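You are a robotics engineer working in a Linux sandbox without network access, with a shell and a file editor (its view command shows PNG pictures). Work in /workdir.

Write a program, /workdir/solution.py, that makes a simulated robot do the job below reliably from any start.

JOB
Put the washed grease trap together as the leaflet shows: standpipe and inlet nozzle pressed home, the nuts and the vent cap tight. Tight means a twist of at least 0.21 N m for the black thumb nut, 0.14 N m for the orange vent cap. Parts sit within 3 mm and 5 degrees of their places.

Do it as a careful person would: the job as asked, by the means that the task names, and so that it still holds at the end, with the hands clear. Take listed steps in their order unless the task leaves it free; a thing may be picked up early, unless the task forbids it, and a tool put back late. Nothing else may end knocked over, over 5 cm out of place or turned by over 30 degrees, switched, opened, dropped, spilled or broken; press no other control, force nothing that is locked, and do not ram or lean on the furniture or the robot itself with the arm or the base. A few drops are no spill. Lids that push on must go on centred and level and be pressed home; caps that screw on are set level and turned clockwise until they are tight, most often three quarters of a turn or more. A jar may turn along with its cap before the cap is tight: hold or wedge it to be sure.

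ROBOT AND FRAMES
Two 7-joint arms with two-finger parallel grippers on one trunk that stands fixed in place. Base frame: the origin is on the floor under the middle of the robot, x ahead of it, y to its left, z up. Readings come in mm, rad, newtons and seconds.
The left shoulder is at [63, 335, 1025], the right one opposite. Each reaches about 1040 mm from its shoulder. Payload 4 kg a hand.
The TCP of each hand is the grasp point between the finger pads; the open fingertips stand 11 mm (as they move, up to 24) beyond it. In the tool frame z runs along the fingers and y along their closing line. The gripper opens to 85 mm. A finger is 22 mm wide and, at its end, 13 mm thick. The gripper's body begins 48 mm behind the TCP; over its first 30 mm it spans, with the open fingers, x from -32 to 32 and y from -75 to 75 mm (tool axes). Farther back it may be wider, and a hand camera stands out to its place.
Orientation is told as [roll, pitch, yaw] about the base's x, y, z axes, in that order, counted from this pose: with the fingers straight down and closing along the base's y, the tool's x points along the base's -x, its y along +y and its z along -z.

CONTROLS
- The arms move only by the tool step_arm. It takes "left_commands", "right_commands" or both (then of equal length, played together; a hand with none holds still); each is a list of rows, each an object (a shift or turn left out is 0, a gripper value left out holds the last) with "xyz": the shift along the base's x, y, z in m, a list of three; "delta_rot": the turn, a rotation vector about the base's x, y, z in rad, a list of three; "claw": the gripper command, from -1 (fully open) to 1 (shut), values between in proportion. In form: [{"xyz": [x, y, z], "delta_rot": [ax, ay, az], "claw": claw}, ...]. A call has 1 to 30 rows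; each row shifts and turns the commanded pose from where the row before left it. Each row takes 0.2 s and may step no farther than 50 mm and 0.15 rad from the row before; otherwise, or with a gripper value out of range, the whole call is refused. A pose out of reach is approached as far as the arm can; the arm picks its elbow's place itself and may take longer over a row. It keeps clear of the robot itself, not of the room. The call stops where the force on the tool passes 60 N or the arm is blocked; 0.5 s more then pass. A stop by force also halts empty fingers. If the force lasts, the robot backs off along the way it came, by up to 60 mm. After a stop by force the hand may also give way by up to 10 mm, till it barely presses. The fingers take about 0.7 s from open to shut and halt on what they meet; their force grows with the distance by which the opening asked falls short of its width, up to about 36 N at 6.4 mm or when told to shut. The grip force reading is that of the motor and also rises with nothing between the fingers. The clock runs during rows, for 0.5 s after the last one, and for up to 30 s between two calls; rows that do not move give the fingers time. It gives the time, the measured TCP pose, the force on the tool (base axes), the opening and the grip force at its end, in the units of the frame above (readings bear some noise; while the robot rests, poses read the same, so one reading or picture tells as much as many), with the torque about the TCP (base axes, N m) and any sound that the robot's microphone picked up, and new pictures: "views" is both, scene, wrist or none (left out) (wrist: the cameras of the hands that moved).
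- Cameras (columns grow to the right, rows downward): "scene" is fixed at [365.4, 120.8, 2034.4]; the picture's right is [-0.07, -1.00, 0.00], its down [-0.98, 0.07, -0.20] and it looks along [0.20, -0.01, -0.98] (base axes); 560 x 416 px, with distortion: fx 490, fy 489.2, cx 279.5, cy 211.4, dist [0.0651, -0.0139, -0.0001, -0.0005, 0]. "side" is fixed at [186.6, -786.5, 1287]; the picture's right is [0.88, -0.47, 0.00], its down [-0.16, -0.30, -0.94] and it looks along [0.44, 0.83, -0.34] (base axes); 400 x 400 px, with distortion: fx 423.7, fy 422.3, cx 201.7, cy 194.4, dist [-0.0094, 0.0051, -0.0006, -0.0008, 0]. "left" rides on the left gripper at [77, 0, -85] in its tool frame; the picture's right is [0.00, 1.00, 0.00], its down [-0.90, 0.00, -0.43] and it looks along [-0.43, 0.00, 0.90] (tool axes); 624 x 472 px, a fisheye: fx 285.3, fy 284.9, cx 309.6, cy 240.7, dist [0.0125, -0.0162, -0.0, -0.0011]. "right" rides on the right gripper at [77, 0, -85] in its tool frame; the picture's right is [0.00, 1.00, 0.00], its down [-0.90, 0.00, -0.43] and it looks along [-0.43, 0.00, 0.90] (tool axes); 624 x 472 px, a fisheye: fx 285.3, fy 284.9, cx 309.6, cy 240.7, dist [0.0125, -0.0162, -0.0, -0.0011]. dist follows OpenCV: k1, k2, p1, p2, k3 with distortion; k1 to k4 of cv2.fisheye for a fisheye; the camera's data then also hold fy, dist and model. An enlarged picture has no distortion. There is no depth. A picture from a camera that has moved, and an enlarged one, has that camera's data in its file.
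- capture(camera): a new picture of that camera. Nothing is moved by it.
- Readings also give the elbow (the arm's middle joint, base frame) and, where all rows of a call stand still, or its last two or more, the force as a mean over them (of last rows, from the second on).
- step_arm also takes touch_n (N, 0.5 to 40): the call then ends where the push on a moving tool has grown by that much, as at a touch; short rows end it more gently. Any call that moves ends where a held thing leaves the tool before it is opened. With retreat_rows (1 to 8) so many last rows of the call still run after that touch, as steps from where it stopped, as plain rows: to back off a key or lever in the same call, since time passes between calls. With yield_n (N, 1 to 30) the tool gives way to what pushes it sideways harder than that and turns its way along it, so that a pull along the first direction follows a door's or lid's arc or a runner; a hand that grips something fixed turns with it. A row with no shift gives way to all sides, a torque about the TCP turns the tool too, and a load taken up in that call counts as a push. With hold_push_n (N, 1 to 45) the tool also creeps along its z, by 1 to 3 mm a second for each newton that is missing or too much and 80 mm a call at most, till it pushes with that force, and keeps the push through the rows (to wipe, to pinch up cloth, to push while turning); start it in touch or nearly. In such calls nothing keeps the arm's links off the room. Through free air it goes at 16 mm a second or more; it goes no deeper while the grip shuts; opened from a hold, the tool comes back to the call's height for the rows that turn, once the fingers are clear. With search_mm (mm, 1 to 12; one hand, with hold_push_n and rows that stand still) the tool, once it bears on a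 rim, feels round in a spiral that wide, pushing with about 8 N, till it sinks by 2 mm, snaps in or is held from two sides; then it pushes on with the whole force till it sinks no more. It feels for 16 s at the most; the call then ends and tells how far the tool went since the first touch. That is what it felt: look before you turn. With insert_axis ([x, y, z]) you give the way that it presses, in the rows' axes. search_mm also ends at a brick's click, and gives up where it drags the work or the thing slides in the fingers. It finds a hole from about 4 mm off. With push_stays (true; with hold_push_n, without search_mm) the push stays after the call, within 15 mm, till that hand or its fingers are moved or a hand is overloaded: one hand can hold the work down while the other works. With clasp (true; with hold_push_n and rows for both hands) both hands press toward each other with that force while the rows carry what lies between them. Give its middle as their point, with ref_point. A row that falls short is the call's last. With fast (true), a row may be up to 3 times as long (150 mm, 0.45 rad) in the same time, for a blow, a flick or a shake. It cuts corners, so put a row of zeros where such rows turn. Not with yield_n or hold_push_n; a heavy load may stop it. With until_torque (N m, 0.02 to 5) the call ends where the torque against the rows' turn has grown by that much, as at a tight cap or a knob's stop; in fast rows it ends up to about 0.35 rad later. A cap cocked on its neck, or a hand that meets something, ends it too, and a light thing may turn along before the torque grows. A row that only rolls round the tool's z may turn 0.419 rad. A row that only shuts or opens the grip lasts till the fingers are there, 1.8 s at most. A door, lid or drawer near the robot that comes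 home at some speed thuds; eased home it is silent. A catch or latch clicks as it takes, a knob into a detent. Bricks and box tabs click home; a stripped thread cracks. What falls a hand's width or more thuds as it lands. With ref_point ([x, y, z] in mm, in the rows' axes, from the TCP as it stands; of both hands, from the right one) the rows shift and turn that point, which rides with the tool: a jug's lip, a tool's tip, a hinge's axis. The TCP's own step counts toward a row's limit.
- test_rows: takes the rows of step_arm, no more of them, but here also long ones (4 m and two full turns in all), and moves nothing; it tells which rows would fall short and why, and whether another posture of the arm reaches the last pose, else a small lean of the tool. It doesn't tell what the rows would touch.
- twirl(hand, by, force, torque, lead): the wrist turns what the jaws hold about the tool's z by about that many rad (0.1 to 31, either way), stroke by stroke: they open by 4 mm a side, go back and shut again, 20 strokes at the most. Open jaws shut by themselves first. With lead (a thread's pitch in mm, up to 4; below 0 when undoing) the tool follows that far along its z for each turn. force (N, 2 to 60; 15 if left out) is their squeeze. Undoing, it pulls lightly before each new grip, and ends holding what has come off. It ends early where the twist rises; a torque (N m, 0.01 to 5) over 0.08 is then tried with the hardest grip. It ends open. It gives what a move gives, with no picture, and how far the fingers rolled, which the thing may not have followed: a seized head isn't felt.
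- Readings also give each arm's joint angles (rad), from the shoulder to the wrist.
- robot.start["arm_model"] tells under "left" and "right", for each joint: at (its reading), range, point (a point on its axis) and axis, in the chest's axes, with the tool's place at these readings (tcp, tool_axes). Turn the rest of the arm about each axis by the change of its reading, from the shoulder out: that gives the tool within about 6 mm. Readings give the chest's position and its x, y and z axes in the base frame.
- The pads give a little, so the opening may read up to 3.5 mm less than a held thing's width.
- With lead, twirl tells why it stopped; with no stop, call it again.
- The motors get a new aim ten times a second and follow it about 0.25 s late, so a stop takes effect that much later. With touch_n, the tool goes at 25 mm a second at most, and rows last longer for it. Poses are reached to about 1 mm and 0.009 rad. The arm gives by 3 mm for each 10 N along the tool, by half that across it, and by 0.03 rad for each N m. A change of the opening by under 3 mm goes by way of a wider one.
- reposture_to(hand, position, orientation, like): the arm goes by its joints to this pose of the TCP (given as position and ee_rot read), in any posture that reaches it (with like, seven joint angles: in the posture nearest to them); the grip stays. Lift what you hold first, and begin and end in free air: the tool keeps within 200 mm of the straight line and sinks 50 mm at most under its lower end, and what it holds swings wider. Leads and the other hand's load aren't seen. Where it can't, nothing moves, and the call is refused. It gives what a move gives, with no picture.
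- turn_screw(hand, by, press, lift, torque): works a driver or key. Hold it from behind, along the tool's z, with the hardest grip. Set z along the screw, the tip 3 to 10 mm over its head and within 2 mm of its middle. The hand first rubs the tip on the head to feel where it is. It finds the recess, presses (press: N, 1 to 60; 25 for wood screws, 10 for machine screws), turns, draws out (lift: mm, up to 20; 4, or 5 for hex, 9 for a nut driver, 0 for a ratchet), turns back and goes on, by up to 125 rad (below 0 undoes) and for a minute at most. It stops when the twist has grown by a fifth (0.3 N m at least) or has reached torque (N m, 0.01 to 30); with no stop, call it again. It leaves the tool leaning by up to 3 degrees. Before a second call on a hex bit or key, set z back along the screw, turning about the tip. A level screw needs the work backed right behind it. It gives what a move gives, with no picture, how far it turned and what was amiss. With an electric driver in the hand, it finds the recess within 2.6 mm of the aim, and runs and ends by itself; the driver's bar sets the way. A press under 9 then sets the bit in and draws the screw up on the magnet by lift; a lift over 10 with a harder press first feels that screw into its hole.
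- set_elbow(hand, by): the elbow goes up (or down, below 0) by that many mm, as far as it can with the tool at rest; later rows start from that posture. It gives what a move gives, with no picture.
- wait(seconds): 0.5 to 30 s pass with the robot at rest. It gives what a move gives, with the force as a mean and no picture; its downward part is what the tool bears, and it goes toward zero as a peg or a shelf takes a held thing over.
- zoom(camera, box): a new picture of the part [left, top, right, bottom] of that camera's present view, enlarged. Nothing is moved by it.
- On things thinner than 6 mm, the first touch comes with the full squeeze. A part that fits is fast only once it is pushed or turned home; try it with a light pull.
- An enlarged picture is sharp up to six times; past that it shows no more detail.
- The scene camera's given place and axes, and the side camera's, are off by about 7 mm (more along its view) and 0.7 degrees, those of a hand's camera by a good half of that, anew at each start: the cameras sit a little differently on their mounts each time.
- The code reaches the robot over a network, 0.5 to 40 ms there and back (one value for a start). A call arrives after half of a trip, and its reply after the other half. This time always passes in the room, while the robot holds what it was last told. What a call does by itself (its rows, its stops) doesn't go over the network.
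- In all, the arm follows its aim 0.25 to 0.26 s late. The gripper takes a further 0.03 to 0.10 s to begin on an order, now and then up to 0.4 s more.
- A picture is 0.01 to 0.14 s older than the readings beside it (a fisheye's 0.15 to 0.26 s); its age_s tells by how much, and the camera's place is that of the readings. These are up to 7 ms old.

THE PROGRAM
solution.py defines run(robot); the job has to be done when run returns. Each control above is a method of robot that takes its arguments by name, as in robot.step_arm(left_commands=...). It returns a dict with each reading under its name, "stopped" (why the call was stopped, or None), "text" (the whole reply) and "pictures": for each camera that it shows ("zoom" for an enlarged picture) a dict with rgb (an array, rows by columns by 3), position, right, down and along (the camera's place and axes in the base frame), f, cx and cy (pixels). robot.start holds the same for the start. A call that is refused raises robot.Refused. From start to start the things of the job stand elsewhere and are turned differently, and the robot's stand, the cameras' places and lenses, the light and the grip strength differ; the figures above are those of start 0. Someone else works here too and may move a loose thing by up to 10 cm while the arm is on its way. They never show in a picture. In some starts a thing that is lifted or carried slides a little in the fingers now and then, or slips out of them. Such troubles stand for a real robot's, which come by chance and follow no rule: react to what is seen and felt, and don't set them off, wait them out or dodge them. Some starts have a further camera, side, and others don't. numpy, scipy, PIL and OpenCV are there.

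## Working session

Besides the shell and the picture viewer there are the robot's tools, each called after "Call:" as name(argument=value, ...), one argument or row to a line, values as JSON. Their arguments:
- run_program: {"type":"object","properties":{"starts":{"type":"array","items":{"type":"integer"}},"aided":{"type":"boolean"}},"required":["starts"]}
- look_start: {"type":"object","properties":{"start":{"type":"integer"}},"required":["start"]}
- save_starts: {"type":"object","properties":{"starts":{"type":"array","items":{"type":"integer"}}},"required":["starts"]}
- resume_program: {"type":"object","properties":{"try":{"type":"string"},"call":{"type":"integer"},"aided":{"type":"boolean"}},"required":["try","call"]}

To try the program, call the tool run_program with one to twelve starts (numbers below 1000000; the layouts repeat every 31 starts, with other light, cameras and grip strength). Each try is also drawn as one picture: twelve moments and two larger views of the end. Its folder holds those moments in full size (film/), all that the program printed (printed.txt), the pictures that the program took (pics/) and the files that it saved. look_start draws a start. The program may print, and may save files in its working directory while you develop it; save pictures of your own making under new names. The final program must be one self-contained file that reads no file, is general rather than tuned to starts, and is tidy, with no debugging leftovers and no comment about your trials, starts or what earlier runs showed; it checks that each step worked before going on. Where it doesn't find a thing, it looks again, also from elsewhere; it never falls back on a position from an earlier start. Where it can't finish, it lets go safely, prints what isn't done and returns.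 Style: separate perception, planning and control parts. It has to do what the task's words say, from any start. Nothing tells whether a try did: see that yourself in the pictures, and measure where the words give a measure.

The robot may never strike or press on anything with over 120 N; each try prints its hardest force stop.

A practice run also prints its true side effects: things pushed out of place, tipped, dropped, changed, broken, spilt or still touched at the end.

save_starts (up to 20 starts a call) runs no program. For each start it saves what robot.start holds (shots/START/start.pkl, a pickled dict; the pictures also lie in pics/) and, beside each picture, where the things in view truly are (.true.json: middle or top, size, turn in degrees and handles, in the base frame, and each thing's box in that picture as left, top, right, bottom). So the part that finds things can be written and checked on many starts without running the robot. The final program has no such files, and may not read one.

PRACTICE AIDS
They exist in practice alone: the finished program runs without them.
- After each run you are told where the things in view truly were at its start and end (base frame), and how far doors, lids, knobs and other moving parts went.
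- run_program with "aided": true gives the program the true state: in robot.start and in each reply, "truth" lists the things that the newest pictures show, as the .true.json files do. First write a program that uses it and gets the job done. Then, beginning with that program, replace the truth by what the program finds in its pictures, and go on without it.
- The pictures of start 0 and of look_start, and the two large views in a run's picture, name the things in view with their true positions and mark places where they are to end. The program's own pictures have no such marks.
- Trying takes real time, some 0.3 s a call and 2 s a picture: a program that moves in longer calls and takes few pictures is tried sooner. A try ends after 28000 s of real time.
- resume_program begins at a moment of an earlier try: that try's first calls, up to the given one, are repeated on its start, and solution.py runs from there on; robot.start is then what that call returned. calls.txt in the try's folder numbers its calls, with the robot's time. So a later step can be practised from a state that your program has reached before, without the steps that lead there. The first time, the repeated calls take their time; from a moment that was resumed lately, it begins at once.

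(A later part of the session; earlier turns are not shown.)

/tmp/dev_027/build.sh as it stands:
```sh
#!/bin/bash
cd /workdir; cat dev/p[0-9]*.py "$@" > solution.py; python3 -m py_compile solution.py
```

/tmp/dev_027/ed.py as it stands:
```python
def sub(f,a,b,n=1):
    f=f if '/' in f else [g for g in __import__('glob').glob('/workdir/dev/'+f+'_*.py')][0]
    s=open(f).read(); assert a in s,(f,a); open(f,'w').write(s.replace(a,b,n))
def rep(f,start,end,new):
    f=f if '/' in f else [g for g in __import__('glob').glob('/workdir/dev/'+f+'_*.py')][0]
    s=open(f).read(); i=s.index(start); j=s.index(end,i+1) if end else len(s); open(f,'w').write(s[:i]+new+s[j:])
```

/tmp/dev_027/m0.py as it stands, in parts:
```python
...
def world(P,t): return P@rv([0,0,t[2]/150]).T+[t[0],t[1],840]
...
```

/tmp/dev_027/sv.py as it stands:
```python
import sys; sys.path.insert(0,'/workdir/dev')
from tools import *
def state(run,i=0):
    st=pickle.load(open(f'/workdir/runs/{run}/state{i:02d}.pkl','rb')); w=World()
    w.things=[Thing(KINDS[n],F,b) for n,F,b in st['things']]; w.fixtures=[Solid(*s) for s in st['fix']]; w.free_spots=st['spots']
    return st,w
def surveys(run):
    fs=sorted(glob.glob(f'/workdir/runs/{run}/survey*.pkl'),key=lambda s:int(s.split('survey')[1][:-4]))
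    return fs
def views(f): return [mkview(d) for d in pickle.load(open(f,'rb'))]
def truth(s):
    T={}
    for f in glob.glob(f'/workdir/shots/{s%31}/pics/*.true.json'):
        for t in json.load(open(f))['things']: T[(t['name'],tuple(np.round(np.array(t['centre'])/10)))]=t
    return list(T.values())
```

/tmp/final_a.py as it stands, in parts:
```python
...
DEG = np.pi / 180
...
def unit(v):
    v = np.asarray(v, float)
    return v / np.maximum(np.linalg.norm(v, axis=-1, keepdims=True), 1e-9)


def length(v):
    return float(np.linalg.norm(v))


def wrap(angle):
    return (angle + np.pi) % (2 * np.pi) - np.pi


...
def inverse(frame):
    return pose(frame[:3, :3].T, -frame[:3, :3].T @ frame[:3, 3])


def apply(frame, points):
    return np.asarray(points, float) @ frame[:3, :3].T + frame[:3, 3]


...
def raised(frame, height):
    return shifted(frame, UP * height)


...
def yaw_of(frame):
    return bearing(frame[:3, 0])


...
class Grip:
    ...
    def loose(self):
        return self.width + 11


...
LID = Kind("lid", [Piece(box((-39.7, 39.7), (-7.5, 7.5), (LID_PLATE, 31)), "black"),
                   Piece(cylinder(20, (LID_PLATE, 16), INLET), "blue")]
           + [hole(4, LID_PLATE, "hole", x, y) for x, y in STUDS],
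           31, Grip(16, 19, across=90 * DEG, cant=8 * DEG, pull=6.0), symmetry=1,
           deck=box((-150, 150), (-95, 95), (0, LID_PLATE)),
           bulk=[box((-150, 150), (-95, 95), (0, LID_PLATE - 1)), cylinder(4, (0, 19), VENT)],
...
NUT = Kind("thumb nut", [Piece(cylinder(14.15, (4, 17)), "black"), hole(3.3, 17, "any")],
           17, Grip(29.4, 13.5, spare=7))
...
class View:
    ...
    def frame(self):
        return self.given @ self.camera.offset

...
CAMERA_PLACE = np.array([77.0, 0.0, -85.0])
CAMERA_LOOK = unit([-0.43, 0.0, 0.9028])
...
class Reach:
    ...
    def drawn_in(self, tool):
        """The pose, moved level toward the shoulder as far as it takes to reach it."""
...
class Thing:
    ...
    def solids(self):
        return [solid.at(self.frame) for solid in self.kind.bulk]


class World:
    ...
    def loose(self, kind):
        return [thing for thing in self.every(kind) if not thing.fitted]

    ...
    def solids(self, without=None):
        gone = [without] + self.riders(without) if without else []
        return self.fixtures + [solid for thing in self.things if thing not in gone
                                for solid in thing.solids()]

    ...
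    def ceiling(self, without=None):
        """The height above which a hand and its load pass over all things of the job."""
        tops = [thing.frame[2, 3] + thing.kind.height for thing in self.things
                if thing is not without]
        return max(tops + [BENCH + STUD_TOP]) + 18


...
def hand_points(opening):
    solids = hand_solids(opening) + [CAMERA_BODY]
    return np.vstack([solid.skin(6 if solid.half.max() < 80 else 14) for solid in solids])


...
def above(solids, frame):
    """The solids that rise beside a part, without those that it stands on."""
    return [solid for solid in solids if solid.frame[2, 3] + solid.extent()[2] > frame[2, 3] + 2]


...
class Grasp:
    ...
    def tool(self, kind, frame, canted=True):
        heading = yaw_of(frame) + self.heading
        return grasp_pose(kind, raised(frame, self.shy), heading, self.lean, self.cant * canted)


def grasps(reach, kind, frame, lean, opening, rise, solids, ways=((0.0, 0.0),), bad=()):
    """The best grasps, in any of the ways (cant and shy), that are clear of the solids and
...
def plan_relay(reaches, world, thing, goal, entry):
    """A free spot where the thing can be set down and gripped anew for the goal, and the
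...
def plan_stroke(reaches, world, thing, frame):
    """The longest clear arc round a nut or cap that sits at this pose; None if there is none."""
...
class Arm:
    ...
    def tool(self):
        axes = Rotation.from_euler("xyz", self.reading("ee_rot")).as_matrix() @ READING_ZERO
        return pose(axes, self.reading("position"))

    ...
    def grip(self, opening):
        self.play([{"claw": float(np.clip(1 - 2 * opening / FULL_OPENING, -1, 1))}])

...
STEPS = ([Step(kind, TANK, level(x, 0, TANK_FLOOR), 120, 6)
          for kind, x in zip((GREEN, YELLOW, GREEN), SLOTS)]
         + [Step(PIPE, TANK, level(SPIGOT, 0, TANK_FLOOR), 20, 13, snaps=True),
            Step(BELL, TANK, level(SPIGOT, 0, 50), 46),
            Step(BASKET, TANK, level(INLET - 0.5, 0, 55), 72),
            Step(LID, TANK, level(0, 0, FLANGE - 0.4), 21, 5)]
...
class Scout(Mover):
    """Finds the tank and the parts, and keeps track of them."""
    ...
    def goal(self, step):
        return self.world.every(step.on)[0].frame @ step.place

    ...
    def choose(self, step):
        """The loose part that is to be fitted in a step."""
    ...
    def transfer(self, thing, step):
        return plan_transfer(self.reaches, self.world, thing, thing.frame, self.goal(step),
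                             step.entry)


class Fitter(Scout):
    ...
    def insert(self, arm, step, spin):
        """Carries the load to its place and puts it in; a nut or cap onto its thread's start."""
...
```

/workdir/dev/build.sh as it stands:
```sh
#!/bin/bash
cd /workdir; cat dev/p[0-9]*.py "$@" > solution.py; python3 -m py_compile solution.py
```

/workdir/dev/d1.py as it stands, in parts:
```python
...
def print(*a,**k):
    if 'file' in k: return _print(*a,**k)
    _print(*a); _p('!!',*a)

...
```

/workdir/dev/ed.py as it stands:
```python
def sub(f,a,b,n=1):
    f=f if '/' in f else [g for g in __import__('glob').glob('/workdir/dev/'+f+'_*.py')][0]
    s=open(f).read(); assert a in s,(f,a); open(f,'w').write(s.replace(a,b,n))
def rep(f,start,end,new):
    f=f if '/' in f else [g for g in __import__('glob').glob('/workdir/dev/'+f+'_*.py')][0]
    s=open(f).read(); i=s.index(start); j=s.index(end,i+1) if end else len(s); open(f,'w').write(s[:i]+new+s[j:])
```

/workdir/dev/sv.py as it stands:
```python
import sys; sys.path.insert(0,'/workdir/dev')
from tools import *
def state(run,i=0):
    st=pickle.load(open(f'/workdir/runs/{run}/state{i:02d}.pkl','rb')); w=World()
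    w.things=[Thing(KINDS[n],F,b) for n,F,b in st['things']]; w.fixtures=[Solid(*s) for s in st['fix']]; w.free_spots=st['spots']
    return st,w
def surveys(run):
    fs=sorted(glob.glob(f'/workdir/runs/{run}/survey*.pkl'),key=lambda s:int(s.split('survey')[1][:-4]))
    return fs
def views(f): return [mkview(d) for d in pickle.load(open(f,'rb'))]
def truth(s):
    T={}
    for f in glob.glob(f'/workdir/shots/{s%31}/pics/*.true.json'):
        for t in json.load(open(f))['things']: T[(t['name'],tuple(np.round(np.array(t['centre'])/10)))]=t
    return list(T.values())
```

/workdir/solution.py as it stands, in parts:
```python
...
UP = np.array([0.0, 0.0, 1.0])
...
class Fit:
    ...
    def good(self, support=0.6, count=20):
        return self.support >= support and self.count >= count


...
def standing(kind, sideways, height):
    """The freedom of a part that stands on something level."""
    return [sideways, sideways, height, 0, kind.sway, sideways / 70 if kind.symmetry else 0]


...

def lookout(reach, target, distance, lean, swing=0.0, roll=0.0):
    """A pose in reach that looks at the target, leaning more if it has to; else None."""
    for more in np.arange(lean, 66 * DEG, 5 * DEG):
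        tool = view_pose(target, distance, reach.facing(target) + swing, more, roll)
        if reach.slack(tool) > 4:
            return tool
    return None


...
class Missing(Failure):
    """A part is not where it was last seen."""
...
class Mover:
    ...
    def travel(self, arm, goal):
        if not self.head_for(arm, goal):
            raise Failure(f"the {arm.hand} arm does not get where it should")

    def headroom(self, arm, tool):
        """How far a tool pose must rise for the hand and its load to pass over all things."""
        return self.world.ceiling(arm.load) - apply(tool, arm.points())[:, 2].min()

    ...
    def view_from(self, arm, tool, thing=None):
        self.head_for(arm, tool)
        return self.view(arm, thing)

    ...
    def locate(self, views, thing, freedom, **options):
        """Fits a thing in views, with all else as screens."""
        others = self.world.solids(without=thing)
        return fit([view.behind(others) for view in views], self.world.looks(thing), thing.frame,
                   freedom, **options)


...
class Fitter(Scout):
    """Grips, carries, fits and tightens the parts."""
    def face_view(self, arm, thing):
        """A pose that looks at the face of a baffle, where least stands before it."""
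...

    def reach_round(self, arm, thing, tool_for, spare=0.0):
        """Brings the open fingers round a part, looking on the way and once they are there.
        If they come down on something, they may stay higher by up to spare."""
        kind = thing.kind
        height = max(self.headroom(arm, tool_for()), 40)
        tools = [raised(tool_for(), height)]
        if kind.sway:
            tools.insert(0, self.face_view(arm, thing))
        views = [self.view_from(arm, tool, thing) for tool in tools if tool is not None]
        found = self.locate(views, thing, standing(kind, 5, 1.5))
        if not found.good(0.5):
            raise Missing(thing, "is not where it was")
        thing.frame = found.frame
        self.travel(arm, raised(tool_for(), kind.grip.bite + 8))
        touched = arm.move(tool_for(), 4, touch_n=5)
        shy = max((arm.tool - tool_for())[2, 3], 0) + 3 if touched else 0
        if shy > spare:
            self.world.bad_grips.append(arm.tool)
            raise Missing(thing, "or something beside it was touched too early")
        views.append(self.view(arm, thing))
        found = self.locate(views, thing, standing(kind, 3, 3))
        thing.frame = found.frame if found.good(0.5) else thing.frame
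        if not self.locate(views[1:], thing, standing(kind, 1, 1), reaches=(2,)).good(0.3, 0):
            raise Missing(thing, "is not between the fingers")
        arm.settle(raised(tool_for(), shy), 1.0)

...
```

View /tmp/m.png

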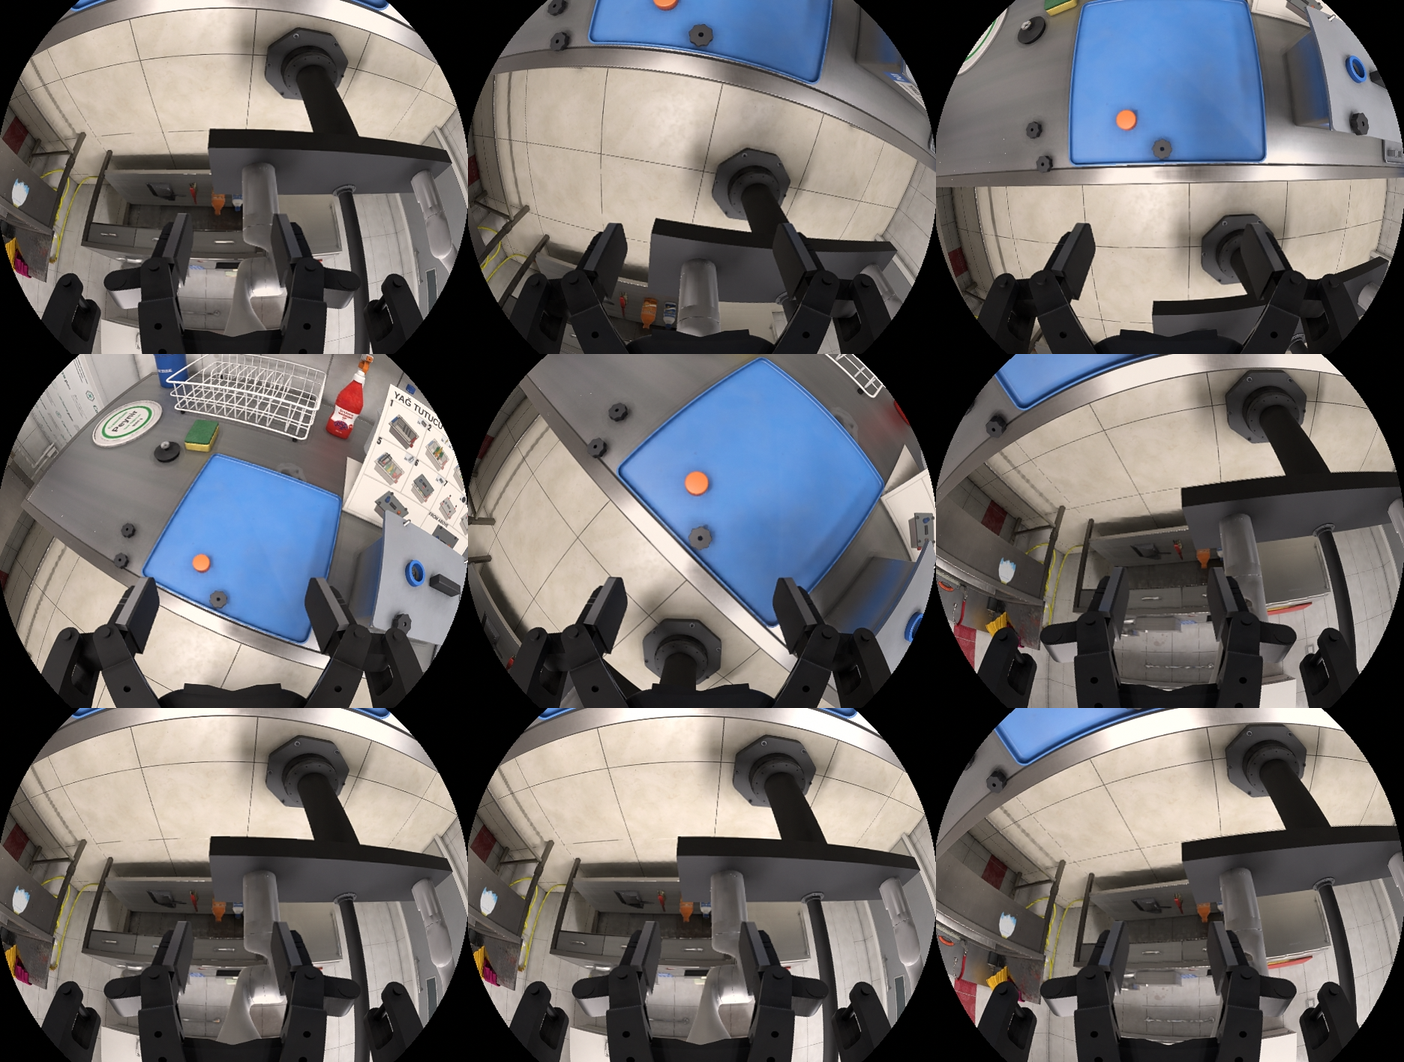

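```bash
cd /workdir && grep -h "^[0-9/]* c[0-9]* PLAN" runs/0[23]*/log.txt | grep "lean -" | awk '{k=$4" "$5; for(i=1;i<=NF;i++) if($i=="lean") print k,$(i+1)}' | sed 's/(.*)//' | sort | uniq -c; nproc; cat > /tmp/l3.py <<'EOF'
import sys; sys.path.insert(0,'/workdir/dev')
from sv import *
import types,collections,os
rng=np.random.default_rng(int(sys.argv[1]))
def report(f,t,step,tag):
    tr=f.transfer(t,step)
    if not tr:
        r=plan_relay(f.reaches,f.world,t,f.goal(step),step.entry); return tag+(' RELAY' if r else ' NONE')
    arm=f.arms[tr.hand]; tool=tr.grasp.tool(t.kind,t.frame)
    h=max(f.world.ceiling()-apply(tool,hand_points(round(t.kind.grip.wide)))[:,2].min(),40)
    hov=arm.reach.drawn_in(raised(tool,h)); way=unit(apply(inverse(hov),apply(t.frame,t.kind.spot))-CAMERA_PLACE)
    return f"{tag} {tr.hand[0]} l{tr.grasp.lean/DEG:.0f} in{length((hov-tool)[:2,3]):.0f} a{np.arccos(way@CAMERA_LOOK)/DEG:.0f}"
for run in sys.argv[2:]:
    out=[]
    for k in (3,4,7,8,9,10,11,12):
        if not os.path.exists(f'/workdir/runs/{run}/state{k:02d}.pkl'): continue
        st,w=state(run,k); f=Scout(types.SimpleNamespace(start=st['start'])); f.world=w; f.reaches={h:f.arms[h].reach for h in st['reaches']}
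        step=STEPS[k]
        if not w.loose(step.kind): continue
        t=min(w.loose(step.kind),key=lambda t:length((t.frame-f.goal(step))[:2,3]))
        out.append(report(f,t,step,f'{k}'))
    print(run,' | '.join(out),flush=True)
EOF
ls -d runs/02[3-8]_* runs/032* | sed 's#runs/##' | tr '\n' ' '; python3 /tmp/l3.py 0 $(ls -d runs/02[78]_* runs/032* | sed 's#runs/##')
```

```text
      2 thumb nut -10
      2 thumb nut -15
      2 thumb nut -5
2
023_start0 023_start11 023_start12 023_start3 023_start4 023_start5 023_start6 023_start7 023_start8 023_start9 024_start0 024_start3 024_start4 024_start5 024_start6 024_start7 025_start0 025_start14 025_start18 025_start5 025_start6 025_start7 026_start1 026_start11 026_start12 026_start13 026_start14 026_start2 026_start37 027_start132 027_start16 027_start17 027_start19 027_start41 027_start65 027_start97 028_start109 028_start16 028_start36 028_start38 028_start45 028_start49 028_start62 032_start12 032_start16 032_start2 032_start25 032_start87 032_start9 027_start132 3 r l10 in0 a1 | 4 r l10 in0 a1 | 7 l l10 in0 a4 | 8 r l25 in12 a2 | 9 l l15 in0 a1 | 10 l l10 in0 a4 | 11 l l20 in0 a2 | 12 r l10 in0 a2
027_start16 3 r l15 in22 a3
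027_start17 3 r l10 in0 a1 | 4 r l10 in0 a1 | 7 l l0 in0 a9 | 8 r l15 in2 a1 | 9 l l10 in0 a4 | 10 l l10 in0 a4 | 11 l l10 in0 a3 | 12 r l10 in0 a2
027_start19 3 r l10 in0 a1 | 4 r l10 in0 a1 | 7 l l5 in0 a7 | 8 l l20 in0 a2 | 9 l l10 in0 a4 | 10 l l10 in0 a4 | 11 l l10 in0 a3 | 12 r l15 in0 a1
027_start41 3 r l10 in0 a1 | 4 r l10 in0 a1 | 7 r l10 in0 a4 | 8 r l10 in0 a4 | 9 r l0 in0 a9 | 10 r l15 in30 a7 | 11 r l20 in0 a2 | 12 r l10 in0 a2
027_start65 3 r l10 in0 a1 | 4 r l10 in0 a1 | 7 l l20 in0 a2 | 8 l l15 in0 a1 | 9 l l10 in0 a4 | 10 l l10 in0 a4 | 11 l l10 in0 a3 | 12 r l20 in0 a3
027_start97 3 r l10 in0 a1 | 4 r l10 in0 a1 | 7 r l10 in8 a5 | 8 r l35 in0 a10 | 9 l l15 in0 a1 | 10 l l15 in0 a1 | 11 l l20 in0 a2 | 12 r l10 in0 a2
028_start109 3 r l15 in22 a3 | 4 r l10 in0 a1 | 7 l l0 in0 a9 | 8 l l20 in0 a2 | 9 l l15 in0 a1 | 10 l l10 in0 a4 | 11 l l15 in0 a1 | 12 r l25 in0 a6
028_start16 3 r l15 in22 a3 | 4 r l15 in0 a1 | 7 l l0 in0 a9 | 8 l l20 in0 a2 | 9 l l10 in0 a4 | 10 l l10 in0 a4 | 11 l l10 in0 a4 | 12 l l35 in0 a11
028_start36 3 r l15 in32 a6 | 4 r l10 in0 a1 | 7 l l10 in0 a4 | 8 r l30 in24 a7 | 9 l l10 in0 a4 | 10 l l10 in0 a4 | 11 l l10 in0 a3 | 12 r l20 in0 a3
028_start38 3 r l10 in0 a1 | 4 r l10 in0 a1 | 7 l l5 in0 a7 | 8 r l20 in6 a1 | 9 l l15 in0 a1 | 10 l l15 in0 a1 | 11 l l20 in0 a2 | 12 r l10 in0 a2
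028_start45 3 l l15 in28 a5 | 4 l l10 in0 a1 | 7 l l5 in0 a7 | 8 l l10 in0 a4 | 9 l l10 in0 a4 | 10 l l10 in0 a4 | 11 l l10 in0 a4 | 12 l l15 in0 a1
028_start49 3 r l25 in10 a5 | 4 r l10 in0 a1 | 7 l l0 in0 a9 | 8 l l25 in0 a5 | 9 l l10 in0 a4 | 10 l l10 in0 a4 | 11 l l10 in0 a3 | 12 r l15 in0 a1
Still running in the background as job /tmp/bash_jobs.1000/f2b16fc92fb0 (pid 5379).
```

```bash
kill -- -$(cat /tmp/bash_jobs.1000/f2b16fc92fb0/pid); cd /workdir; cat > /tmp/l4.py <<'EOF'
import sys; sys.path.insert(0,'/workdir/dev')
from sv import *
import types,collections,os
st,w=state('032_start25',6); f=Scout(types.SimpleNamespace(start=st['start'])); f.world=w; f.reaches={h:f.arms[h].reach for h in st['reaches']}
lid=w.loose(LID)[0]; lid.frame=f.goal(STEPS[6]); lid.fitted=True
print([np.round(t.frame[:3,3]) for t in w.loose(NUT)])
for k in range(7,13):
    step=STEPS[k]; t0=time.process_time(); t=f.choose(step); tr=f.transfer(t,step); goal=f.goal(step)
    if tr:
        arm=f.arms[tr.hand]; tool=tr.grasp.tool(t.kind,t.frame)
        h=max(f.world.ceiling()-apply(tool,hand_points(round(t.kind.grip.wide)))[:,2].min(),40)
        hov=arm.reach.drawn_in(raised(tool,h)); way=unit(apply(inverse(hov),apply(t.frame,t.kind.spot))-CAMERA_PLACE)
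        print(k,np.round(t.frame[:3,3]),np.round(goal[:3,3]),f"{tr.hand} head {wrap(yaw_of(t.frame)+tr.grasp.heading)/DEG:.0f} end {wrap(yaw_of(goal)+tr.grasp.heading+tr.spin)/DEG:.0f} l{tr.grasp.lean/DEG:.0f} m{tr.grasp.merit:.0f} in{length((hov-tool)[:2,3]):.0f} a{np.arccos(way@CAMERA_LOOK)/DEG:.0f}",time.process_time()-t0)
    else: print(k,'none',plan_relay(f.reaches,w,t,goal,step.entry))
    if k==8:
        for hand,reach in f.reaches.items():
            for lean in np.arange(-35,51,5)*DEG:
                ends=grasps(reach,t.kind,goal,lean,t.kind.grip.loose,step.entry+8,above(w.solids(without=t),goal))
                picks=grasps(reach,t.kind,t.frame,lean,t.kind.grip.wide,14,above(w.solids(without=t),t.frame))
                print('   ',hand,round(lean/DEG),[(round(wrap(yaw_of(goal)+e.heading)/DEG),round(e.merit)) for e in ends],[(round(wrap(yaw_of(t.frame)+e.heading)/DEG),round(e.merit)) for e in picks])
    t.frame=goal; t.fitted=True
    if step.thread:
        r=plan_stroke(f.reaches,w,t,goal); print('   stroke',r and f"{r.hand} lean {r.lean/DEG:.0f} {r.first/DEG:.0f}..{r.last/DEG:.0f}")
EOF
python3 /tmp/l4.py
```

```text
[array([607., 648., 839.]), array([593., 295., 843.]), array([546., 625., 839.]), array([562., 423., 843.])]
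7 [593. 295. 843.] [595. 170. 970.] left head 75 end -15 l10 m31 in0 a4 11.921511487
   stroke left lean 0 93..-127
8 [562. 423. 843.] [763. -39. 970.] left head -15 end -165 l-35 m24 in98 a53 6.534656908999999
    left -35 [(-165, 24), (105, 21), (120, 14)] [(-15, 24)]
    left -30 [] [(0, 31), (-15, 26), (15, 25)]
    left -25 [] [(0, 30), (15, 24), (-15, 24)]
    left -20 [] [(0, 29), (-15, 21), (15, 21)]
    left -15 [] [(0, 29)]
    left -10 [] [(0, 30)]
    left -5 [] [(0, 31)]
    left 0 [] [(0, 31)]
    left 5 [] [(0, 31)]
    left 10 [] [(0, 32)]
    left 15 [] [(0, 31)]
    left 20 [] [(0, 26)]
    left 25 [(-30, 31), (-15, 30), (-45, 29)] []
    left 30 [(-30, 35), (-15, 34), (-45, 34), (0, 31)] []
    left 35 [(-30, 35), (-15, 35), (-45, 34), (0, 34)] []
    left 40 [(-30, 35), (-15, 34), (-45, 34), (0, 33)] []
    left 45 [(-45, 33), (0, 33), (-60, 33), (15, 32)] []
    left 50 [(0, 32), (-60, 32), (15, 32), (-75, 32)] []
    right -35 [(-105, 25), (165, 25), (150, 25), (-120, 25)] []
    right -30 [(165, 22), (-120, 22)] []
    right -25 [] []
    right -20 [] []
    right -15 [] []
    right -10 [] []
    right -5 [] []
    right 0 [] []
    right 5 [] []
    right 10 [] []
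    right 15 [] []
    right 20 [(30, 30), (15, 30), (45, 28), (0, 28)] []
    right 25 [(30, 35), (15, 35), (45, 33), (0, 33)] []
    right 30 [(30, 35), (15, 35), (45, 34), (0, 34)] []
    right 35 [(30, 35), (15, 35), (45, 34), (0, 34)] []
    right 40 [(15, 34), (30, 34), (45, 34), (0, 34)] []
    right 45 [(45, 33), (0, 33), (60, 32), (-15, 32)] []
    right 50 [(60, 31), (-15, 31), (75, 31), (-30, 31)] []
   stroke right lean 40 83..-37
9 [607. 648. 839.] [763. 171. 970.] left head 30 end -15 l20 m35 in0 a2 6.855955481999999
   stroke left lean 35 57..-83
10 [546. 625. 839.] [595. -40. 970.] left head 30 end -30 l10 m35 in0 a4 5.642049647999997
   stroke left lean 0 75..-145
11 [608. 476. 843.] [679. -23. 972.] left head 15 end -30 l15 m35 in0 a1 4.693909671
   stroke right lean 20 97..-43
12 [ 532. -311.  840.] [679. 149. 969.] left head -60 end -15 l25 m35 in0 a6 4.702396806000003
```

```bash
cd /workdir && cat > /tmp/e4.py <<'EOF'
import sys
sys.path.insert(0,'/workdir/dev')
from ed import *
sub('p5','''def lookout(reach, target,''','''def in_sight(tool, point):
    """Whether a point lies well inside the picture of the hand's camera."""
    return unit(apply(inverse(tool), point) - CAMERA_PLACE) @ CAMERA_LOOK > np.cos(28 * DEG)


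def lookout(reach, target,''')
rep('p7','    def reach_round(self','        thing.frame = found.frame\n        self.travel(arm, raised(tool_for(), kind.grip.bite + 8))','''    def approach_views(self, arm, thing, tool):
        """Views of a part from over the pose that is to grip it, or else from where it shows."""
        spot = apply(thing.frame, thing.kind.spot)
        over = raised(tool, max(self.headroom(arm, tool), 40))
        if not in_sight(arm.reach.drawn_in(over), spot):
            other = lookout(arm.reach, spot, 280, 20 * DEG)
            over = over if other is None else raised(other, max(self.headroom(arm, other), 0))
        tools = [self.face_view(arm, thing), over] if thing.kind.sway else [over]
        return [self.view_from(arm, tool, thing) for tool in tools if tool is not None]

    def reach_round(self, arm, thing, tool_for, spare=0.0):
        """Brings the open fingers round a part, looking on the way and once they are there.
        If they come down on something, they may stay higher by up to spare."""
        kind = thing.kind
        views = self.approach_views(arm, thing, tool_for())
        found = self.locate(views, thing, standing(kind, 5, 1.5))
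        if not found.good(0.5):
            self.world.bad_grips.append(tool_for())
            raise Missing(thing, "is not where it was")
''')
EOF
python3 /tmp/e4.py && dev/build.sh && awk 'length>100' solution.py; grep -n -A42 "def approach_views" solution.py; sed -n 1,113p dev/p1_geom.py
```

```text
1723:    def approach_views(self, arm, thing, tool):
1724-        """Views of a part from over the pose that is to grip it, or else from where it shows."""
1725-        spot = apply(thing.frame, thing.kind.spot)
1726-        over = raised(tool, max(self.headroom(arm, tool), 40))
1727-        if not in_sight(arm.reach.drawn_in(over), spot):
1728-            other = lookout(arm.reach, spot, 280, 20 * DEG)
1729-            over = over if other is None else raised(other, max(self.headroom(arm, other), 0))
1730-        tools = [self.face_view(arm, thing), over] if thing.kind.sway else [over]
1731-        return [self.view_from(arm, tool, thing) for tool in tools if tool is not None]
1732-
1733-    def reach_round(self, arm, thing, tool_for, spare=0.0):
1734-        """Brings the open fingers round a part, looking on the way and once they are there.
1735-        If they come down on something, they may stay higher by up to spare."""
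1736-        kind = thing.kind
1737-        views = self.approach_views(arm, thing, tool_for())
1738-        found = self.locate(views, thing, standing(kind, 5, 1.5))
1739-        if not found.good(0.5):
1740-            self.world.bad_grips.append(tool_for())
1741-            raise Missing(thing, "is not where it was")
1742-        thing.frame = found.frame
1743-        self.travel(arm, raised(tool_for(), kind.grip.bite + 8))
1744-        touched = arm.move(tool_for(), 4, touch_n=5)
1745-        shy = max((arm.tool - tool_for())[2, 3], 0) + 3 if touched else 0
1746-        if shy > spare:
1747-            self.world.bad_grips.append(arm.tool)
1748-            raise Missing(thing, "or something beside it was touched too early")
1749-        views.append(self.view(arm, thing))
1750-        found = self.locate(views, thing, standing(kind, 3, 3))
1751-        thing.frame = found.frame if found.good(0.5) else thing.frame
1752-        if not self.locate(views[1:], thing, standing(kind, 1, 1), reaches=(2,)).good(0.3, 0):
1753-            raise Missing(thing, "is not between the fingers")
1754-        arm.settle(raised(tool_for(), shy), 1.0)
1755-
1756-    def pick(self, arm, thing, grasp):
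1757-        kind = thing.kind
1758-        arm.grip(kind.grip.wide)
1759-        spare = kind.grip.spare + 3 - grasp.shy
1760-        self.reach_round(arm, thing, lambda: grasp.tool(kind, thing.frame), spare)
1761-        arm.tare = arm.weigh()
1762-        arm.grip(0)
1763-        if not -2.4 < arm.opening - kind.grip.width < 1.5:
1764-            self.world.bad_grips.append(arm.tool)
1765-            arm.grip(kind.grip.wide)
"""Puts the grease trap together as its leaflet shows.

The file has five parts: geometry, the shapes of the parts, perception, planning
and control; the job at the end strings them together. Lengths are in mm, angles
in rad, and a pose is a 4 x 4 matrix in the robot's base frame.
"""
import copy
import functools
import itertools
from dataclasses import dataclass, field

import cv2
import numpy as np
from scipy.ndimage import gaussian_filter1d, map_coordinates
from scipy.optimize import least_squares
from scipy.spatial.transform import Rotation

# ---------------------------------------------------------------------------
# Geometry
# ---------------------------------------------------------------------------

HANDS = ("left", "right")
UP = np.array([0.0, 0.0, 1.0])
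DEG = np.pi / 180
FINGERS_DOWN = np.diag([1.0, -1.0, -1.0])
READING_ZERO = np.diag([-1.0, 1.0, -1.0])


class Failure(Exception):
    """A step did not work; the message says which and how."""


def other_hand(hand):
    return HANDS[1 - HANDS.index(hand)]


def unit(v):
    v = np.asarray(v, float)
    return v / np.maximum(np.linalg.norm(v, axis=-1, keepdims=True), 1e-9)


def length(v):
    return float(np.linalg.norm(v))


def wrap(angle):
    return (angle + np.pi) % (2 * np.pi) - np.pi


def bearing(v):
    return float(np.arctan2(v[1], v[0]))


def rotation(vector):
    return cv2.Rodrigues(np.asarray(vector, float))[0]


def turn_between(a, b):
    """The rotation vector, in base axes, that takes pose a to pose b."""
    return Rotation.from_matrix(b[:3, :3] @ a[:3, :3].T).as_rotvec()


def pose(axes=np.eye(3), place=(0, 0, 0)):
    matrix = np.eye(4)
    matrix[:3, :3] = axes
    matrix[:3, 3] = place
    return matrix


def level(x=0.0, y=0.0, z=0.0, yaw=0.0):
    return pose(rotation(UP * yaw), (x, y, z))


def inverse(frame):
    return pose(frame[:3, :3].T, -frame[:3, :3].T @ frame[:3, 3])


def apply(frame, points):
    return np.asarray(points, float) @ frame[:3, :3].T + frame[:3, 3]


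def shifted(frame, shift):
    return pose(frame[:3, :3], frame[:3, 3] + shift)


def raised(frame, height):
    return shifted(frame, UP * height)


def turned(frame, vector, about):
    """The pose after a turn (a rotation vector in base axes) about a point."""
    turn = rotation(vector)
    return pose(turn @ frame[:3, :3], about + turn @ (frame[:3, 3] - about))


def yaw_of(frame):
    return bearing(frame[:3, 0])


def upright(frame):
    return level(*frame[:3, 3], yaw_of(frame))


def tool_axes(heading, lean=0.0):
    """Fingers down, the camera on the side of heading, the fingers leaning that way."""
    return rotation(UP * heading) @ rotation([0, -lean, 0]) @ FINGERS_DOWN


def between(a, b, share):
    axes = rotation(turn_between(a, b) * share) @ a[:3, :3]
    return pose(axes, a[:3, 3] + share * (b[:3, 3] - a[:3, 3]))
```

```bash
cd /workdir && python3 - <<'EOF'
import sys
sys.path.insert(0,'/workdir/dev')
from ed import *
sub('p7','''        spot = apply(thing.frame, thing.kind.spot)
        over =''','''        top = apply(thing.frame, UP * thing.kind.height)
        over =''')
sub('p7','''drawn_in(over), spot):
            other = lookout(arm.reach, spot, 280''','''drawn_in(over), top):
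            other = lookout(arm.reach, top, 280''')
print([(l,l+31*k) for l,k in zip((25,25,1,8,10,13,15),(3,32,11,17,23,41,57))])
EOF
dev/build.sh && md5sum solution.py && cp solution.py /tmp/final_b.py && cat > /tmp/l5.py <<'EOF'
import sys; sys.path.insert(0,'/workdir/dev')
from sv import *
import types
st,w=state('032_start25',6); f=Fitter(types.SimpleNamespace(start=st['start'])); f.world=w; f.reaches={h:f.arms[h].reach for h in st['reaches']}
f.view_from=lambda arm,tool,thing:(np.round(tool[:3,3]),round(np.arccos(-tool[2,2])/DEG),in_sight(arm.reach.drawn_in(tool),thing.frame[:3,3]))
lid=w.loose(LID)[0]; tr=f.transfer(lid,STEPS[6]); print(f.approach_views(f.arms[tr.hand],lid,tr.grasp.tool(LID,lid.frame)))
lid.frame=f.goal(STEPS[6]); lid.fitted=True
for k in (7,8):
    step=STEPS[k]; t=f.choose(step); tr=f.transfer(t,step)
    print(k,tr.grasp.lean/DEG,t.frame[:3,3],f.approach_views(f.arms[tr.hand],t,tr.grasp.tool(t.kind,t.frame)))
    t.frame=f.goal(step); t.fitted=True
EOF
python3 /tmp/l5.py
```

```text
[(25, 118), (25, 1017), (1, 342), (8, 535), (10, 723), (13, 1284), (15, 1782)]
8b72565434ca29456cca0780ae224513  solution.py
[(array([ 760.,  418., 1019.]), 11, np.True_)]
7 10.0 [592.9  294.98 843.11] [(array([ 592.,  292., 1027.]), 10, np.True_)]
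8 -35.0 [561.86 423.47 843.18] [(array([ 546.,  421., 1033.]), 20, np.True_)]
```

Call:
run_program(
  starts=[118,1017,342,535,723,1284,1782],
)

```text
start 118: the program ran to its end; ended at 2002 s after 1110 calls; force stops 0; side effects: none; picture: runs/035_start118/film.png
truly, at the start (base frame, mm): steel grease trap tank middle [678.0, 65.0, 912.0], turned -90.0 degrees; green baffle middle [632.0, -143.0, 901.0], turned -90.0 degrees; yellow baffle middle [632.0, -233.0, 901.0], turned -90.0 degrees; green baffle middle [632.0, -188.0, 901.0], turned -90.0 degrees; red siphon bell middle [726.0, -462.0, 866.0], turned 8.0 degrees; steel strainer basket middle [782.0, -200.0, 875.0], turned 0.0 degrees; grey trap lid middle [760.0, 415.0, 859.0], turned -90.0 degrees; white standpipe middle [800.0, -327.0, 888.0], turned -163.0 degrees; black thumb nut middle [592.0, 295.0, 852.0], turned -90.0 degrees; black thumb nut middle [546.0, 624.0, 848.0], turned 95.0 degrees; black thumb nut middle [561.0, 423.0, 852.0], turned 153.0 degrees; black thumb nut middle [606.0, 647.0, 848.0], turned 56.0 degrees; blue inlet nozzle middle [531.0, -311.0, 867.0], turned 161.0 degrees; orange vent cap middle [607.0, 476.0, 853.0], turned 175.0 degrees
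truly, at the end (base frame, mm): steel grease trap tank middle [677.0, 65.0, 912.0], turned -90.0 degrees; green baffle middle [677.0, 99.0, 904.0], turned -90.0 degrees; yellow baffle middle [677.0, 61.0, 904.0], turned -90.0 degrees; green baffle middle [678.0, 23.0, 904.0], turned -90.0 degrees; red siphon bell middle [678.0, -23.0, 916.0], turned 113.0 degrees; grey trap lid middle [677.0, 65.0, 980.0], turned -89.0 degrees; white standpipe middle [677.0, -23.0, 891.0], turned -74.0 degrees; black thumb nut middle [592.0, 170.0, 978.0], turned 148.0 degrees; black thumb nut middle [593.0, -40.0, 978.0], turned 3.0 degrees; black thumb nut middle [761.0, -39.0, 978.0], turned 128.0 degrees; black thumb nut middle [760.0, 171.0, 978.0], turned -18.0 degrees; blue inlet nozzle middle [675.0, 148.0, 996.0], turned -152.0 degrees; orange vent cap middle [678.0, -23.0, 982.0], turned 130.0 degrees

start 1017: the program ran to its end; ended at 2050 s after 1153 calls; force stops 0; side effects: none; picture: runs/035_start1017/film.png
truly, at the start (base frame, mm): steel grease trap tank middle [678.0, 65.0, 912.0], turned -90.0 degrees; green baffle middle [632.0, -143.0, 901.0], turned -90.0 degrees; yellow baffle middle [632.0, -233.0, 901.0], turned -90.0 degrees; green baffle middle [632.0, -188.0, 901.0], turned -90.0 degrees; red siphon bell middle [726.0, -462.0, 866.0], turned 8.0 degrees; steel strainer basket middle [782.0, -200.0, 875.0], turned 0.0 degrees; grey trap lid middle [760.0, 415.0, 859.0], turned -90.0 degrees; white standpipe middle [800.0, -327.0, 888.0], turned -163.0 degrees; black thumb nut middle [592.0, 295.0, 852.0], turned -90.0 degrees; black thumb nut middle [546.0, 624.0, 848.0], turned 95.0 degrees; black thumb nut middle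 [561.0, 423.0, 852.0], turned 153.0 degrees; black thumb nut middle [606.0, 647.0, 848.0], turned 56.0 degrees; blue inlet nozzle middle [531.0, -311.0, 867.0], turned 161.0 degrees; orange vent cap middle [607.0, 476.0, 853.0], turned 175.0 degrees
truly, at the end (base frame, mm): steel grease trap tank middle [676.0, 65.0, 912.0], turned -90.0 degrees; green baffle middle [675.0, 100.0, 904.0], turned -90.0 degrees; yellow baffle middle [676.0, 61.0, 904.0], turned -90.0 degrees; green baffle middle [676.0, 23.0, 904.0], turned -90.0 degrees; red siphon bell middle [676.0, -22.0, 916.0], turned 113.0 degrees; grey trap lid middle [675.0, 66.0, 980.0], turned -90.0 degrees; black thumb nut middle [592.0, 170.0, 978.0], turned 144.0 degrees; black thumb nut middle [592.0, -40.0, 978.0], turned -1.0 degrees; black thumb nut middle [760.0, -39.0, 978.0], turned 118.0 degrees; black thumb nut middle [760.0, 171.0, 978.0], turned -23.0 degrees; blue inlet nozzle middle [675.0, 149.0, 996.0], turned -153.0 degrees; orange vent cap middle [676.0, -22.0, 982.0], turned 130.0 degrees
the thumb nut does not get tight; looking again

start 342: the program ran to its end; ended at 1846 s after 1065 calls; force stops 0; side effects: none; picture: runs/035_start342/film.png
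truly, at the start (base frame, mm): steel grease trap tank middle [599.0, 16.0, 912.0], turned -93.0 degrees; green baffle middle [582.0, -193.0, 901.0], turned -90.0 degrees; yellow baffle middle [582.0, -283.0, 901.0], turned -90.0 degrees; green baffle middle [582.0, -238.0, 901.0], turned -90.0 degrees; red siphon bell middle [654.0, -513.0, 866.0], turned 173.0 degrees; steel strainer basket middle [732.0, -250.0, 875.0], turned 0.0 degrees; grey trap lid middle [710.0, 365.0, 859.0], turned -90.0 degrees; white standpipe middle [741.0, -361.0, 888.0], turned -61.0 degrees; black thumb nut middle [511.0, 297.0, 852.0], turned 102.0 degrees; black thumb nut middle [540.0, 354.0, 852.0], turned -108.0 degrees; black thumb nut middle [566.0, 476.0, 852.0], turned 24.0 degrees; black thumb nut middle [615.0, 605.0, 848.0], turned 87.0 degrees; blue inlet nozzle middle [558.0, -338.0, 871.0], turned 77.0 degrees; orange vent cap middle [550.0, 587.0, 849.0], turned -168.0 degrees; blue draining tray middle [652.0, 365.0, 846.0], turned -90.0 degrees
truly, at the end (base frame, mm): steel grease trap tank middle [599.0, 16.0, 912.0], turned -93.0 degrees; green baffle middle [601.0, 50.0, 904.0], turned -94.0 degrees; yellow baffle middle [599.0, 12.0, 904.0], turned -94.0 degrees; green baffle middle [597.0, -26.0, 904.0], turned -93.0 degrees; red siphon bell middle [593.0, -72.0, 916.0], turned -85.0 degrees; steel strainer basket middle [604.0, 100.0, 926.0], turned -93.0 degrees; grey trap lid middle [598.0, 16.0, 980.0], turned -93.0 degrees; white standpipe middle [593.0, -72.0, 891.0], turned 50.0 degrees; black thumb nut middle [521.0, 126.0, 978.0], turned 47.0 degrees; black thumb nut middle [676.0, -94.0, 978.0], turned -172.0 degrees; black thumb nut middle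 [689.0, 116.0, 978.0], turned -38.0 degrees; black thumb nut middle [508.0, -84.0, 978.0], turned -28.0 degrees; blue inlet nozzle middle [603.0, 98.0, 996.0], turned 118.0 degrees; orange vent cap middle [593.0, -72.0, 982.0], turned 132.0 degrees
the thumb nut is not between the fingers; looking again

start 535: the program ran to its end; ended at 1826 s after 1051 calls; force stops 0; side effects: none; picture: runs/035_start535/film.png
truly, at the start (base frame, mm): steel grease trap tank middle [599.0, -77.0, 912.0], turned -87.0 degrees; green baffle middle [582.0, -293.0, 901.0], turned -90.0 degrees; yellow baffle middle [582.0, -383.0, 901.0], turned -90.0 degrees; green baffle middle [582.0, -338.0, 901.0], turned -90.0 degrees; red siphon bell middle [542.0, -453.0, 870.0], turned -147.0 degrees; steel strainer basket middle [732.0, -350.0, 875.0], turned 0.0 degrees; grey trap lid middle [710.0, 265.0, 859.0], turned -90.0 degrees; white standpipe middle [707.0, -461.0, 888.0], turned -30.0 degrees; black thumb nut middle [477.0, 508.0, 848.0], turned -90.0 degrees; black thumb nut middle [473.0, 156.0, 848.0], turned -110.0 degrees; black thumb nut middle [633.0, 503.0, 848.0], turned -165.0 degrees; black thumb nut middle [562.0, 301.0, 852.0], turned 8.0 degrees; blue inlet nozzle middle [573.0, -608.0, 867.0], turned -162.0 degrees; orange vent cap middle [542.0, 385.0, 853.0], turned -90.0 degrees
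truly, at the end (base frame, mm): steel grease trap tank middle [599.0, -76.0, 912.0], turned -87.0 degrees; green baffle middle [597.0, -43.0, 904.0], turned -87.0 degrees; yellow baffle middle [600.0, -80.0, 904.0], turned -87.0 degrees; green baffle middle [601.0, -117.0, 904.0], turned -88.0 degrees; red siphon bell middle [602.0, -164.0, 916.0], turned -41.0 degrees; steel strainer basket middle [596.0, 7.0, 926.0], turned 92.0 degrees; grey trap lid middle [600.0, -77.0, 980.0], turned -87.0 degrees; white standpipe middle [603.0, -164.0, 891.0], turned 77.0 degrees; black thumb nut middle [519.0, -185.0, 978.0], turned 161.0 degrees; black thumb nut middle [510.0, 25.0, 978.0], turned 173.0 degrees; black thumb nut middle [678.0, 33.0, 978.0], turned 120.0 degrees; black thumb nut middle [687.0, -177.0, 978.0], turned -51.0 degrees; blue inlet nozzle middle [596.0, 6.0, 996.0], turned -100.0 degrees; orange vent cap middle [604.0, -164.0, 982.0], turned 167.0 degrees

start 723: the program ran to its end; ended at 2208 s after 1284 calls; force stops 0; side effects: trap vent on the floor; picture: runs/035_start723/film.png
truly, at the start (base frame, mm): steel grease trap tank middle [394.0, -515.0, 912.0], turned -133.0 degrees; green baffle middle [240.0, -654.0, 901.0], turned -135.0 degrees; yellow baffle middle [176.0, -718.0, 901.0], turned -135.0 degrees; green baffle middle [208.0, -686.0, 901.0], turned -135.0 degrees; red siphon bell middle [96.0, -781.0, 870.0], turned 107.0 degrees; steel strainer basket middle [305.0, -800.0, 875.0], turned -45.0 degrees; grey trap lid middle [725.0, -350.0, 859.0], turned -135.0 degrees; white standpipe middle [407.0, -721.0, 884.0], turned -129.0 degrees; black thumb nut middle [527.0, -293.0, 852.0], turned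 -17.0 degrees; black thumb nut middle [780.0, -75.0, 848.0], turned 133.0 degrees; black thumb nut middle [602.0, -291.0, 852.0], turned -105.0 degrees; black thumb nut middle [656.0, -85.0, 848.0], turned 168.0 degrees; blue inlet nozzle middle [190.0, -885.0, 871.0], turned 40.0 degrees; orange vent cap middle [797.0, -135.0, 849.0], turned 92.0 degrees
truly, at the end (base frame, mm): steel grease trap tank middle [395.0, -515.0, 912.0], turned -133.0 degrees; green baffle middle [418.0, -491.0, 904.0], turned -133.0 degrees; yellow baffle middle [392.0, -518.0, 904.0], turned -133.0 degrees; green baffle middle [367.0, -546.0, 904.0], turned -133.0 degrees; red siphon bell middle [334.0, -578.0, 916.0], turned 79.0 degrees; steel strainer basket middle [453.0, -454.0, 926.0], turned 47.0 degrees; grey trap lid middle [395.0, -515.0, 980.0], turned -133.0 degrees; black thumb nut middle [404.0, -381.0, 978.0], turned -52.0 degrees; black thumb nut middle [262.0, -535.0, 978.0], turned -23.0 degrees; black thumb nut middle [385.0, -649.0, 978.0], turned 178.0 degrees; black thumb nut middle [528.0, -495.0, 978.0], turned 161.0 degrees; blue inlet nozzle middle [190.0, -885.0, 871.0], turned 40.0 degrees; orange vent cap middle [494.0, 226.0, 15.0], turned 134.0 degrees; grey draining tray middle [210.0, -768.0, 857.0], turned -135.0 degrees
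the vent cap slipped out of the fingers; looking again
the vent cap does not go into its place; trying again
the vent cap does not go into its place; trying again
the vent cap does not go into its place; trying again
Stopped: the vent cap slipped out of the fingers. Not done: vent cap, inlet nozzle.

start 1284: the program ran to its end; ended at 2148 s after 1178 calls; force stops 0; side effects: none; picture: runs/035_start1284/film.png
truly, at the start (base frame, mm): steel grease trap tank middle [593.0, -80.0, 912.0], turned -87.0 degrees; green baffle middle [582.0, -293.0, 901.0], turned -90.0 degrees; yellow baffle middle [582.0, -383.0, 901.0], turned -90.0 degrees; green baffle middle [582.0, -338.0, 901.0], turned -90.0 degrees; red siphon bell middle [632.0, -603.0, 866.0], turned 64.0 degrees; steel strainer basket middle [732.0, -350.0, 875.0], turned 0.0 degrees; grey trap lid middle [710.0, 265.0, 859.0], turned -90.0 degrees; white standpipe middle [717.0, -499.0, 888.0], turned -55.0 degrees; black thumb nut middle [521.0, 190.0, 852.0], turned 15.0 degrees; black thumb nut middle [521.0, 318.0, 852.0], turned 73.0 degrees; black thumb nut middle [598.0, 515.0, 848.0], turned 88.0 degrees; black thumb nut middle [521.0, 512.0, 848.0], turned -175.0 degrees; blue inlet nozzle middle [541.0, -498.0, 871.0], turned -128.0 degrees; orange vent cap middle [472.0, 124.0, 849.0], turned -82.0 degrees; grey draining tray middle [642.0, -395.0, 857.0], turned -90.0 degrees
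truly, at the end (base frame, mm): steel grease trap tank middle [592.0, -80.0, 912.0], turned -87.0 degrees; green baffle middle [591.0, -46.0, 904.0], turned -87.0 degrees; yellow baffle middle [593.0, -84.0, 904.0], turned -87.0 degrees; green baffle middle [595.0, -123.0, 904.0], turned -87.0 degrees; steel strainer basket middle [588.0, 2.0, 926.0], turned 93.0 degrees; grey trap lid middle [593.0, -81.0, 980.0], turned -87.0 degrees; white standpipe middle [597.0, -168.0, 891.0], turned 52.0 degrees; black thumb nut middle [503.0, 20.0, 978.0], turned -59.0 degrees; black thumb nut middle [682.0, -181.0, 978.0], turned 48.0 degrees; black thumb nut middle [671.0, 29.0, 978.0], turned 17.0 degrees; black thumb nut middle [526.0, 512.0, 848.0], turned -179.0 degrees; blue inlet nozzle middle [541.0, -498.0, 871.0], turned -128.0 degrees; orange vent cap middle [472.0, 124.0, 849.0], turned -82.0 degrees
the strainer basket was not gripped as it should be; looking again
the thumb nut does not get tight; looking again
the thumb nut does not go into its place; trying again
the thumb nut does not go into its place; trying again
the thumb nut does not go into its place; trying again
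Stopped: the thumb nut does not go into its place. Not done: thumb nut, thumb nut, vent cap, inlet nozzle.

start 1782: the program ran to its end; ended at 1805 s after 1072 calls; force stops 0; side effects: none; picture: runs/035_start1782/film.png
truly, at the start (base frame, mm): steel grease trap tank middle [575.0, -30.0, 912.0], turned -90.0 degrees; green baffle middle [582.0, -243.0, 901.0], turned -90.0 degrees; yellow baffle middle [582.0, -333.0, 901.0], turned -90.0 degrees; green baffle middle [582.0, -288.0, 901.0], turned -90.0 degrees; red siphon bell middle [650.0, -454.0, 870.0], turned -95.0 degrees; steel strainer basket middle [732.0, -300.0, 875.0], turned 0.0 degrees; grey trap lid middle [710.0, 315.0, 859.0], turned -90.0 degrees; white standpipe middle [714.0, -418.0, 888.0], turned 160.0 degrees; black thumb nut middle [553.0, 227.0, 852.0], turned 86.0 degrees; black thumb nut middle [472.0, 355.0, 848.0], turned -142.0 degrees; black thumb nut middle [559.0, 334.0, 852.0], turned 49.0 degrees; black thumb nut middle [571.0, 411.0, 852.0], turned -71.0 degrees; blue inlet nozzle middle [480.0, -414.0, 867.0], turned 72.0 degrees; orange vent cap middle [496.0, 521.0, 849.0], turned 43.0 degrees
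truly, at the end (base frame, mm): steel grease trap tank middle [575.0, -30.0, 912.0], turned -90.0 degrees; green baffle middle [576.0, 4.0, 904.0], turned -90.0 degrees; yellow baffle middle [576.0, -33.0, 904.0], turned -91.0 degrees; green baffle middle [575.0, -72.0, 904.0], turned -90.0 degrees; steel strainer basket middle [576.0, 54.0, 926.0], turned -90.0 degrees; grey trap lid middle [575.0, -29.0, 980.0], turned -91.0 degrees; black thumb nut middle [492.0, 76.0, 978.0], turned 30.0 degrees; black thumb nut middle [660.0, 74.0, 978.0], turned 149.0 degrees; black thumb nut middle [658.0, -136.0, 978.0], turned -32.0 degrees; black thumb nut middle [490.0, -134.0, 978.0], turned -162.0 degrees; blue inlet nozzle middle [576.0, 54.0, 996.0], turned 116.0 degrees; orange vent cap middle [575.0, -117.0, 982.0], turned -48.0 degrees
the thumb nut is not between the fingers; looking again
```

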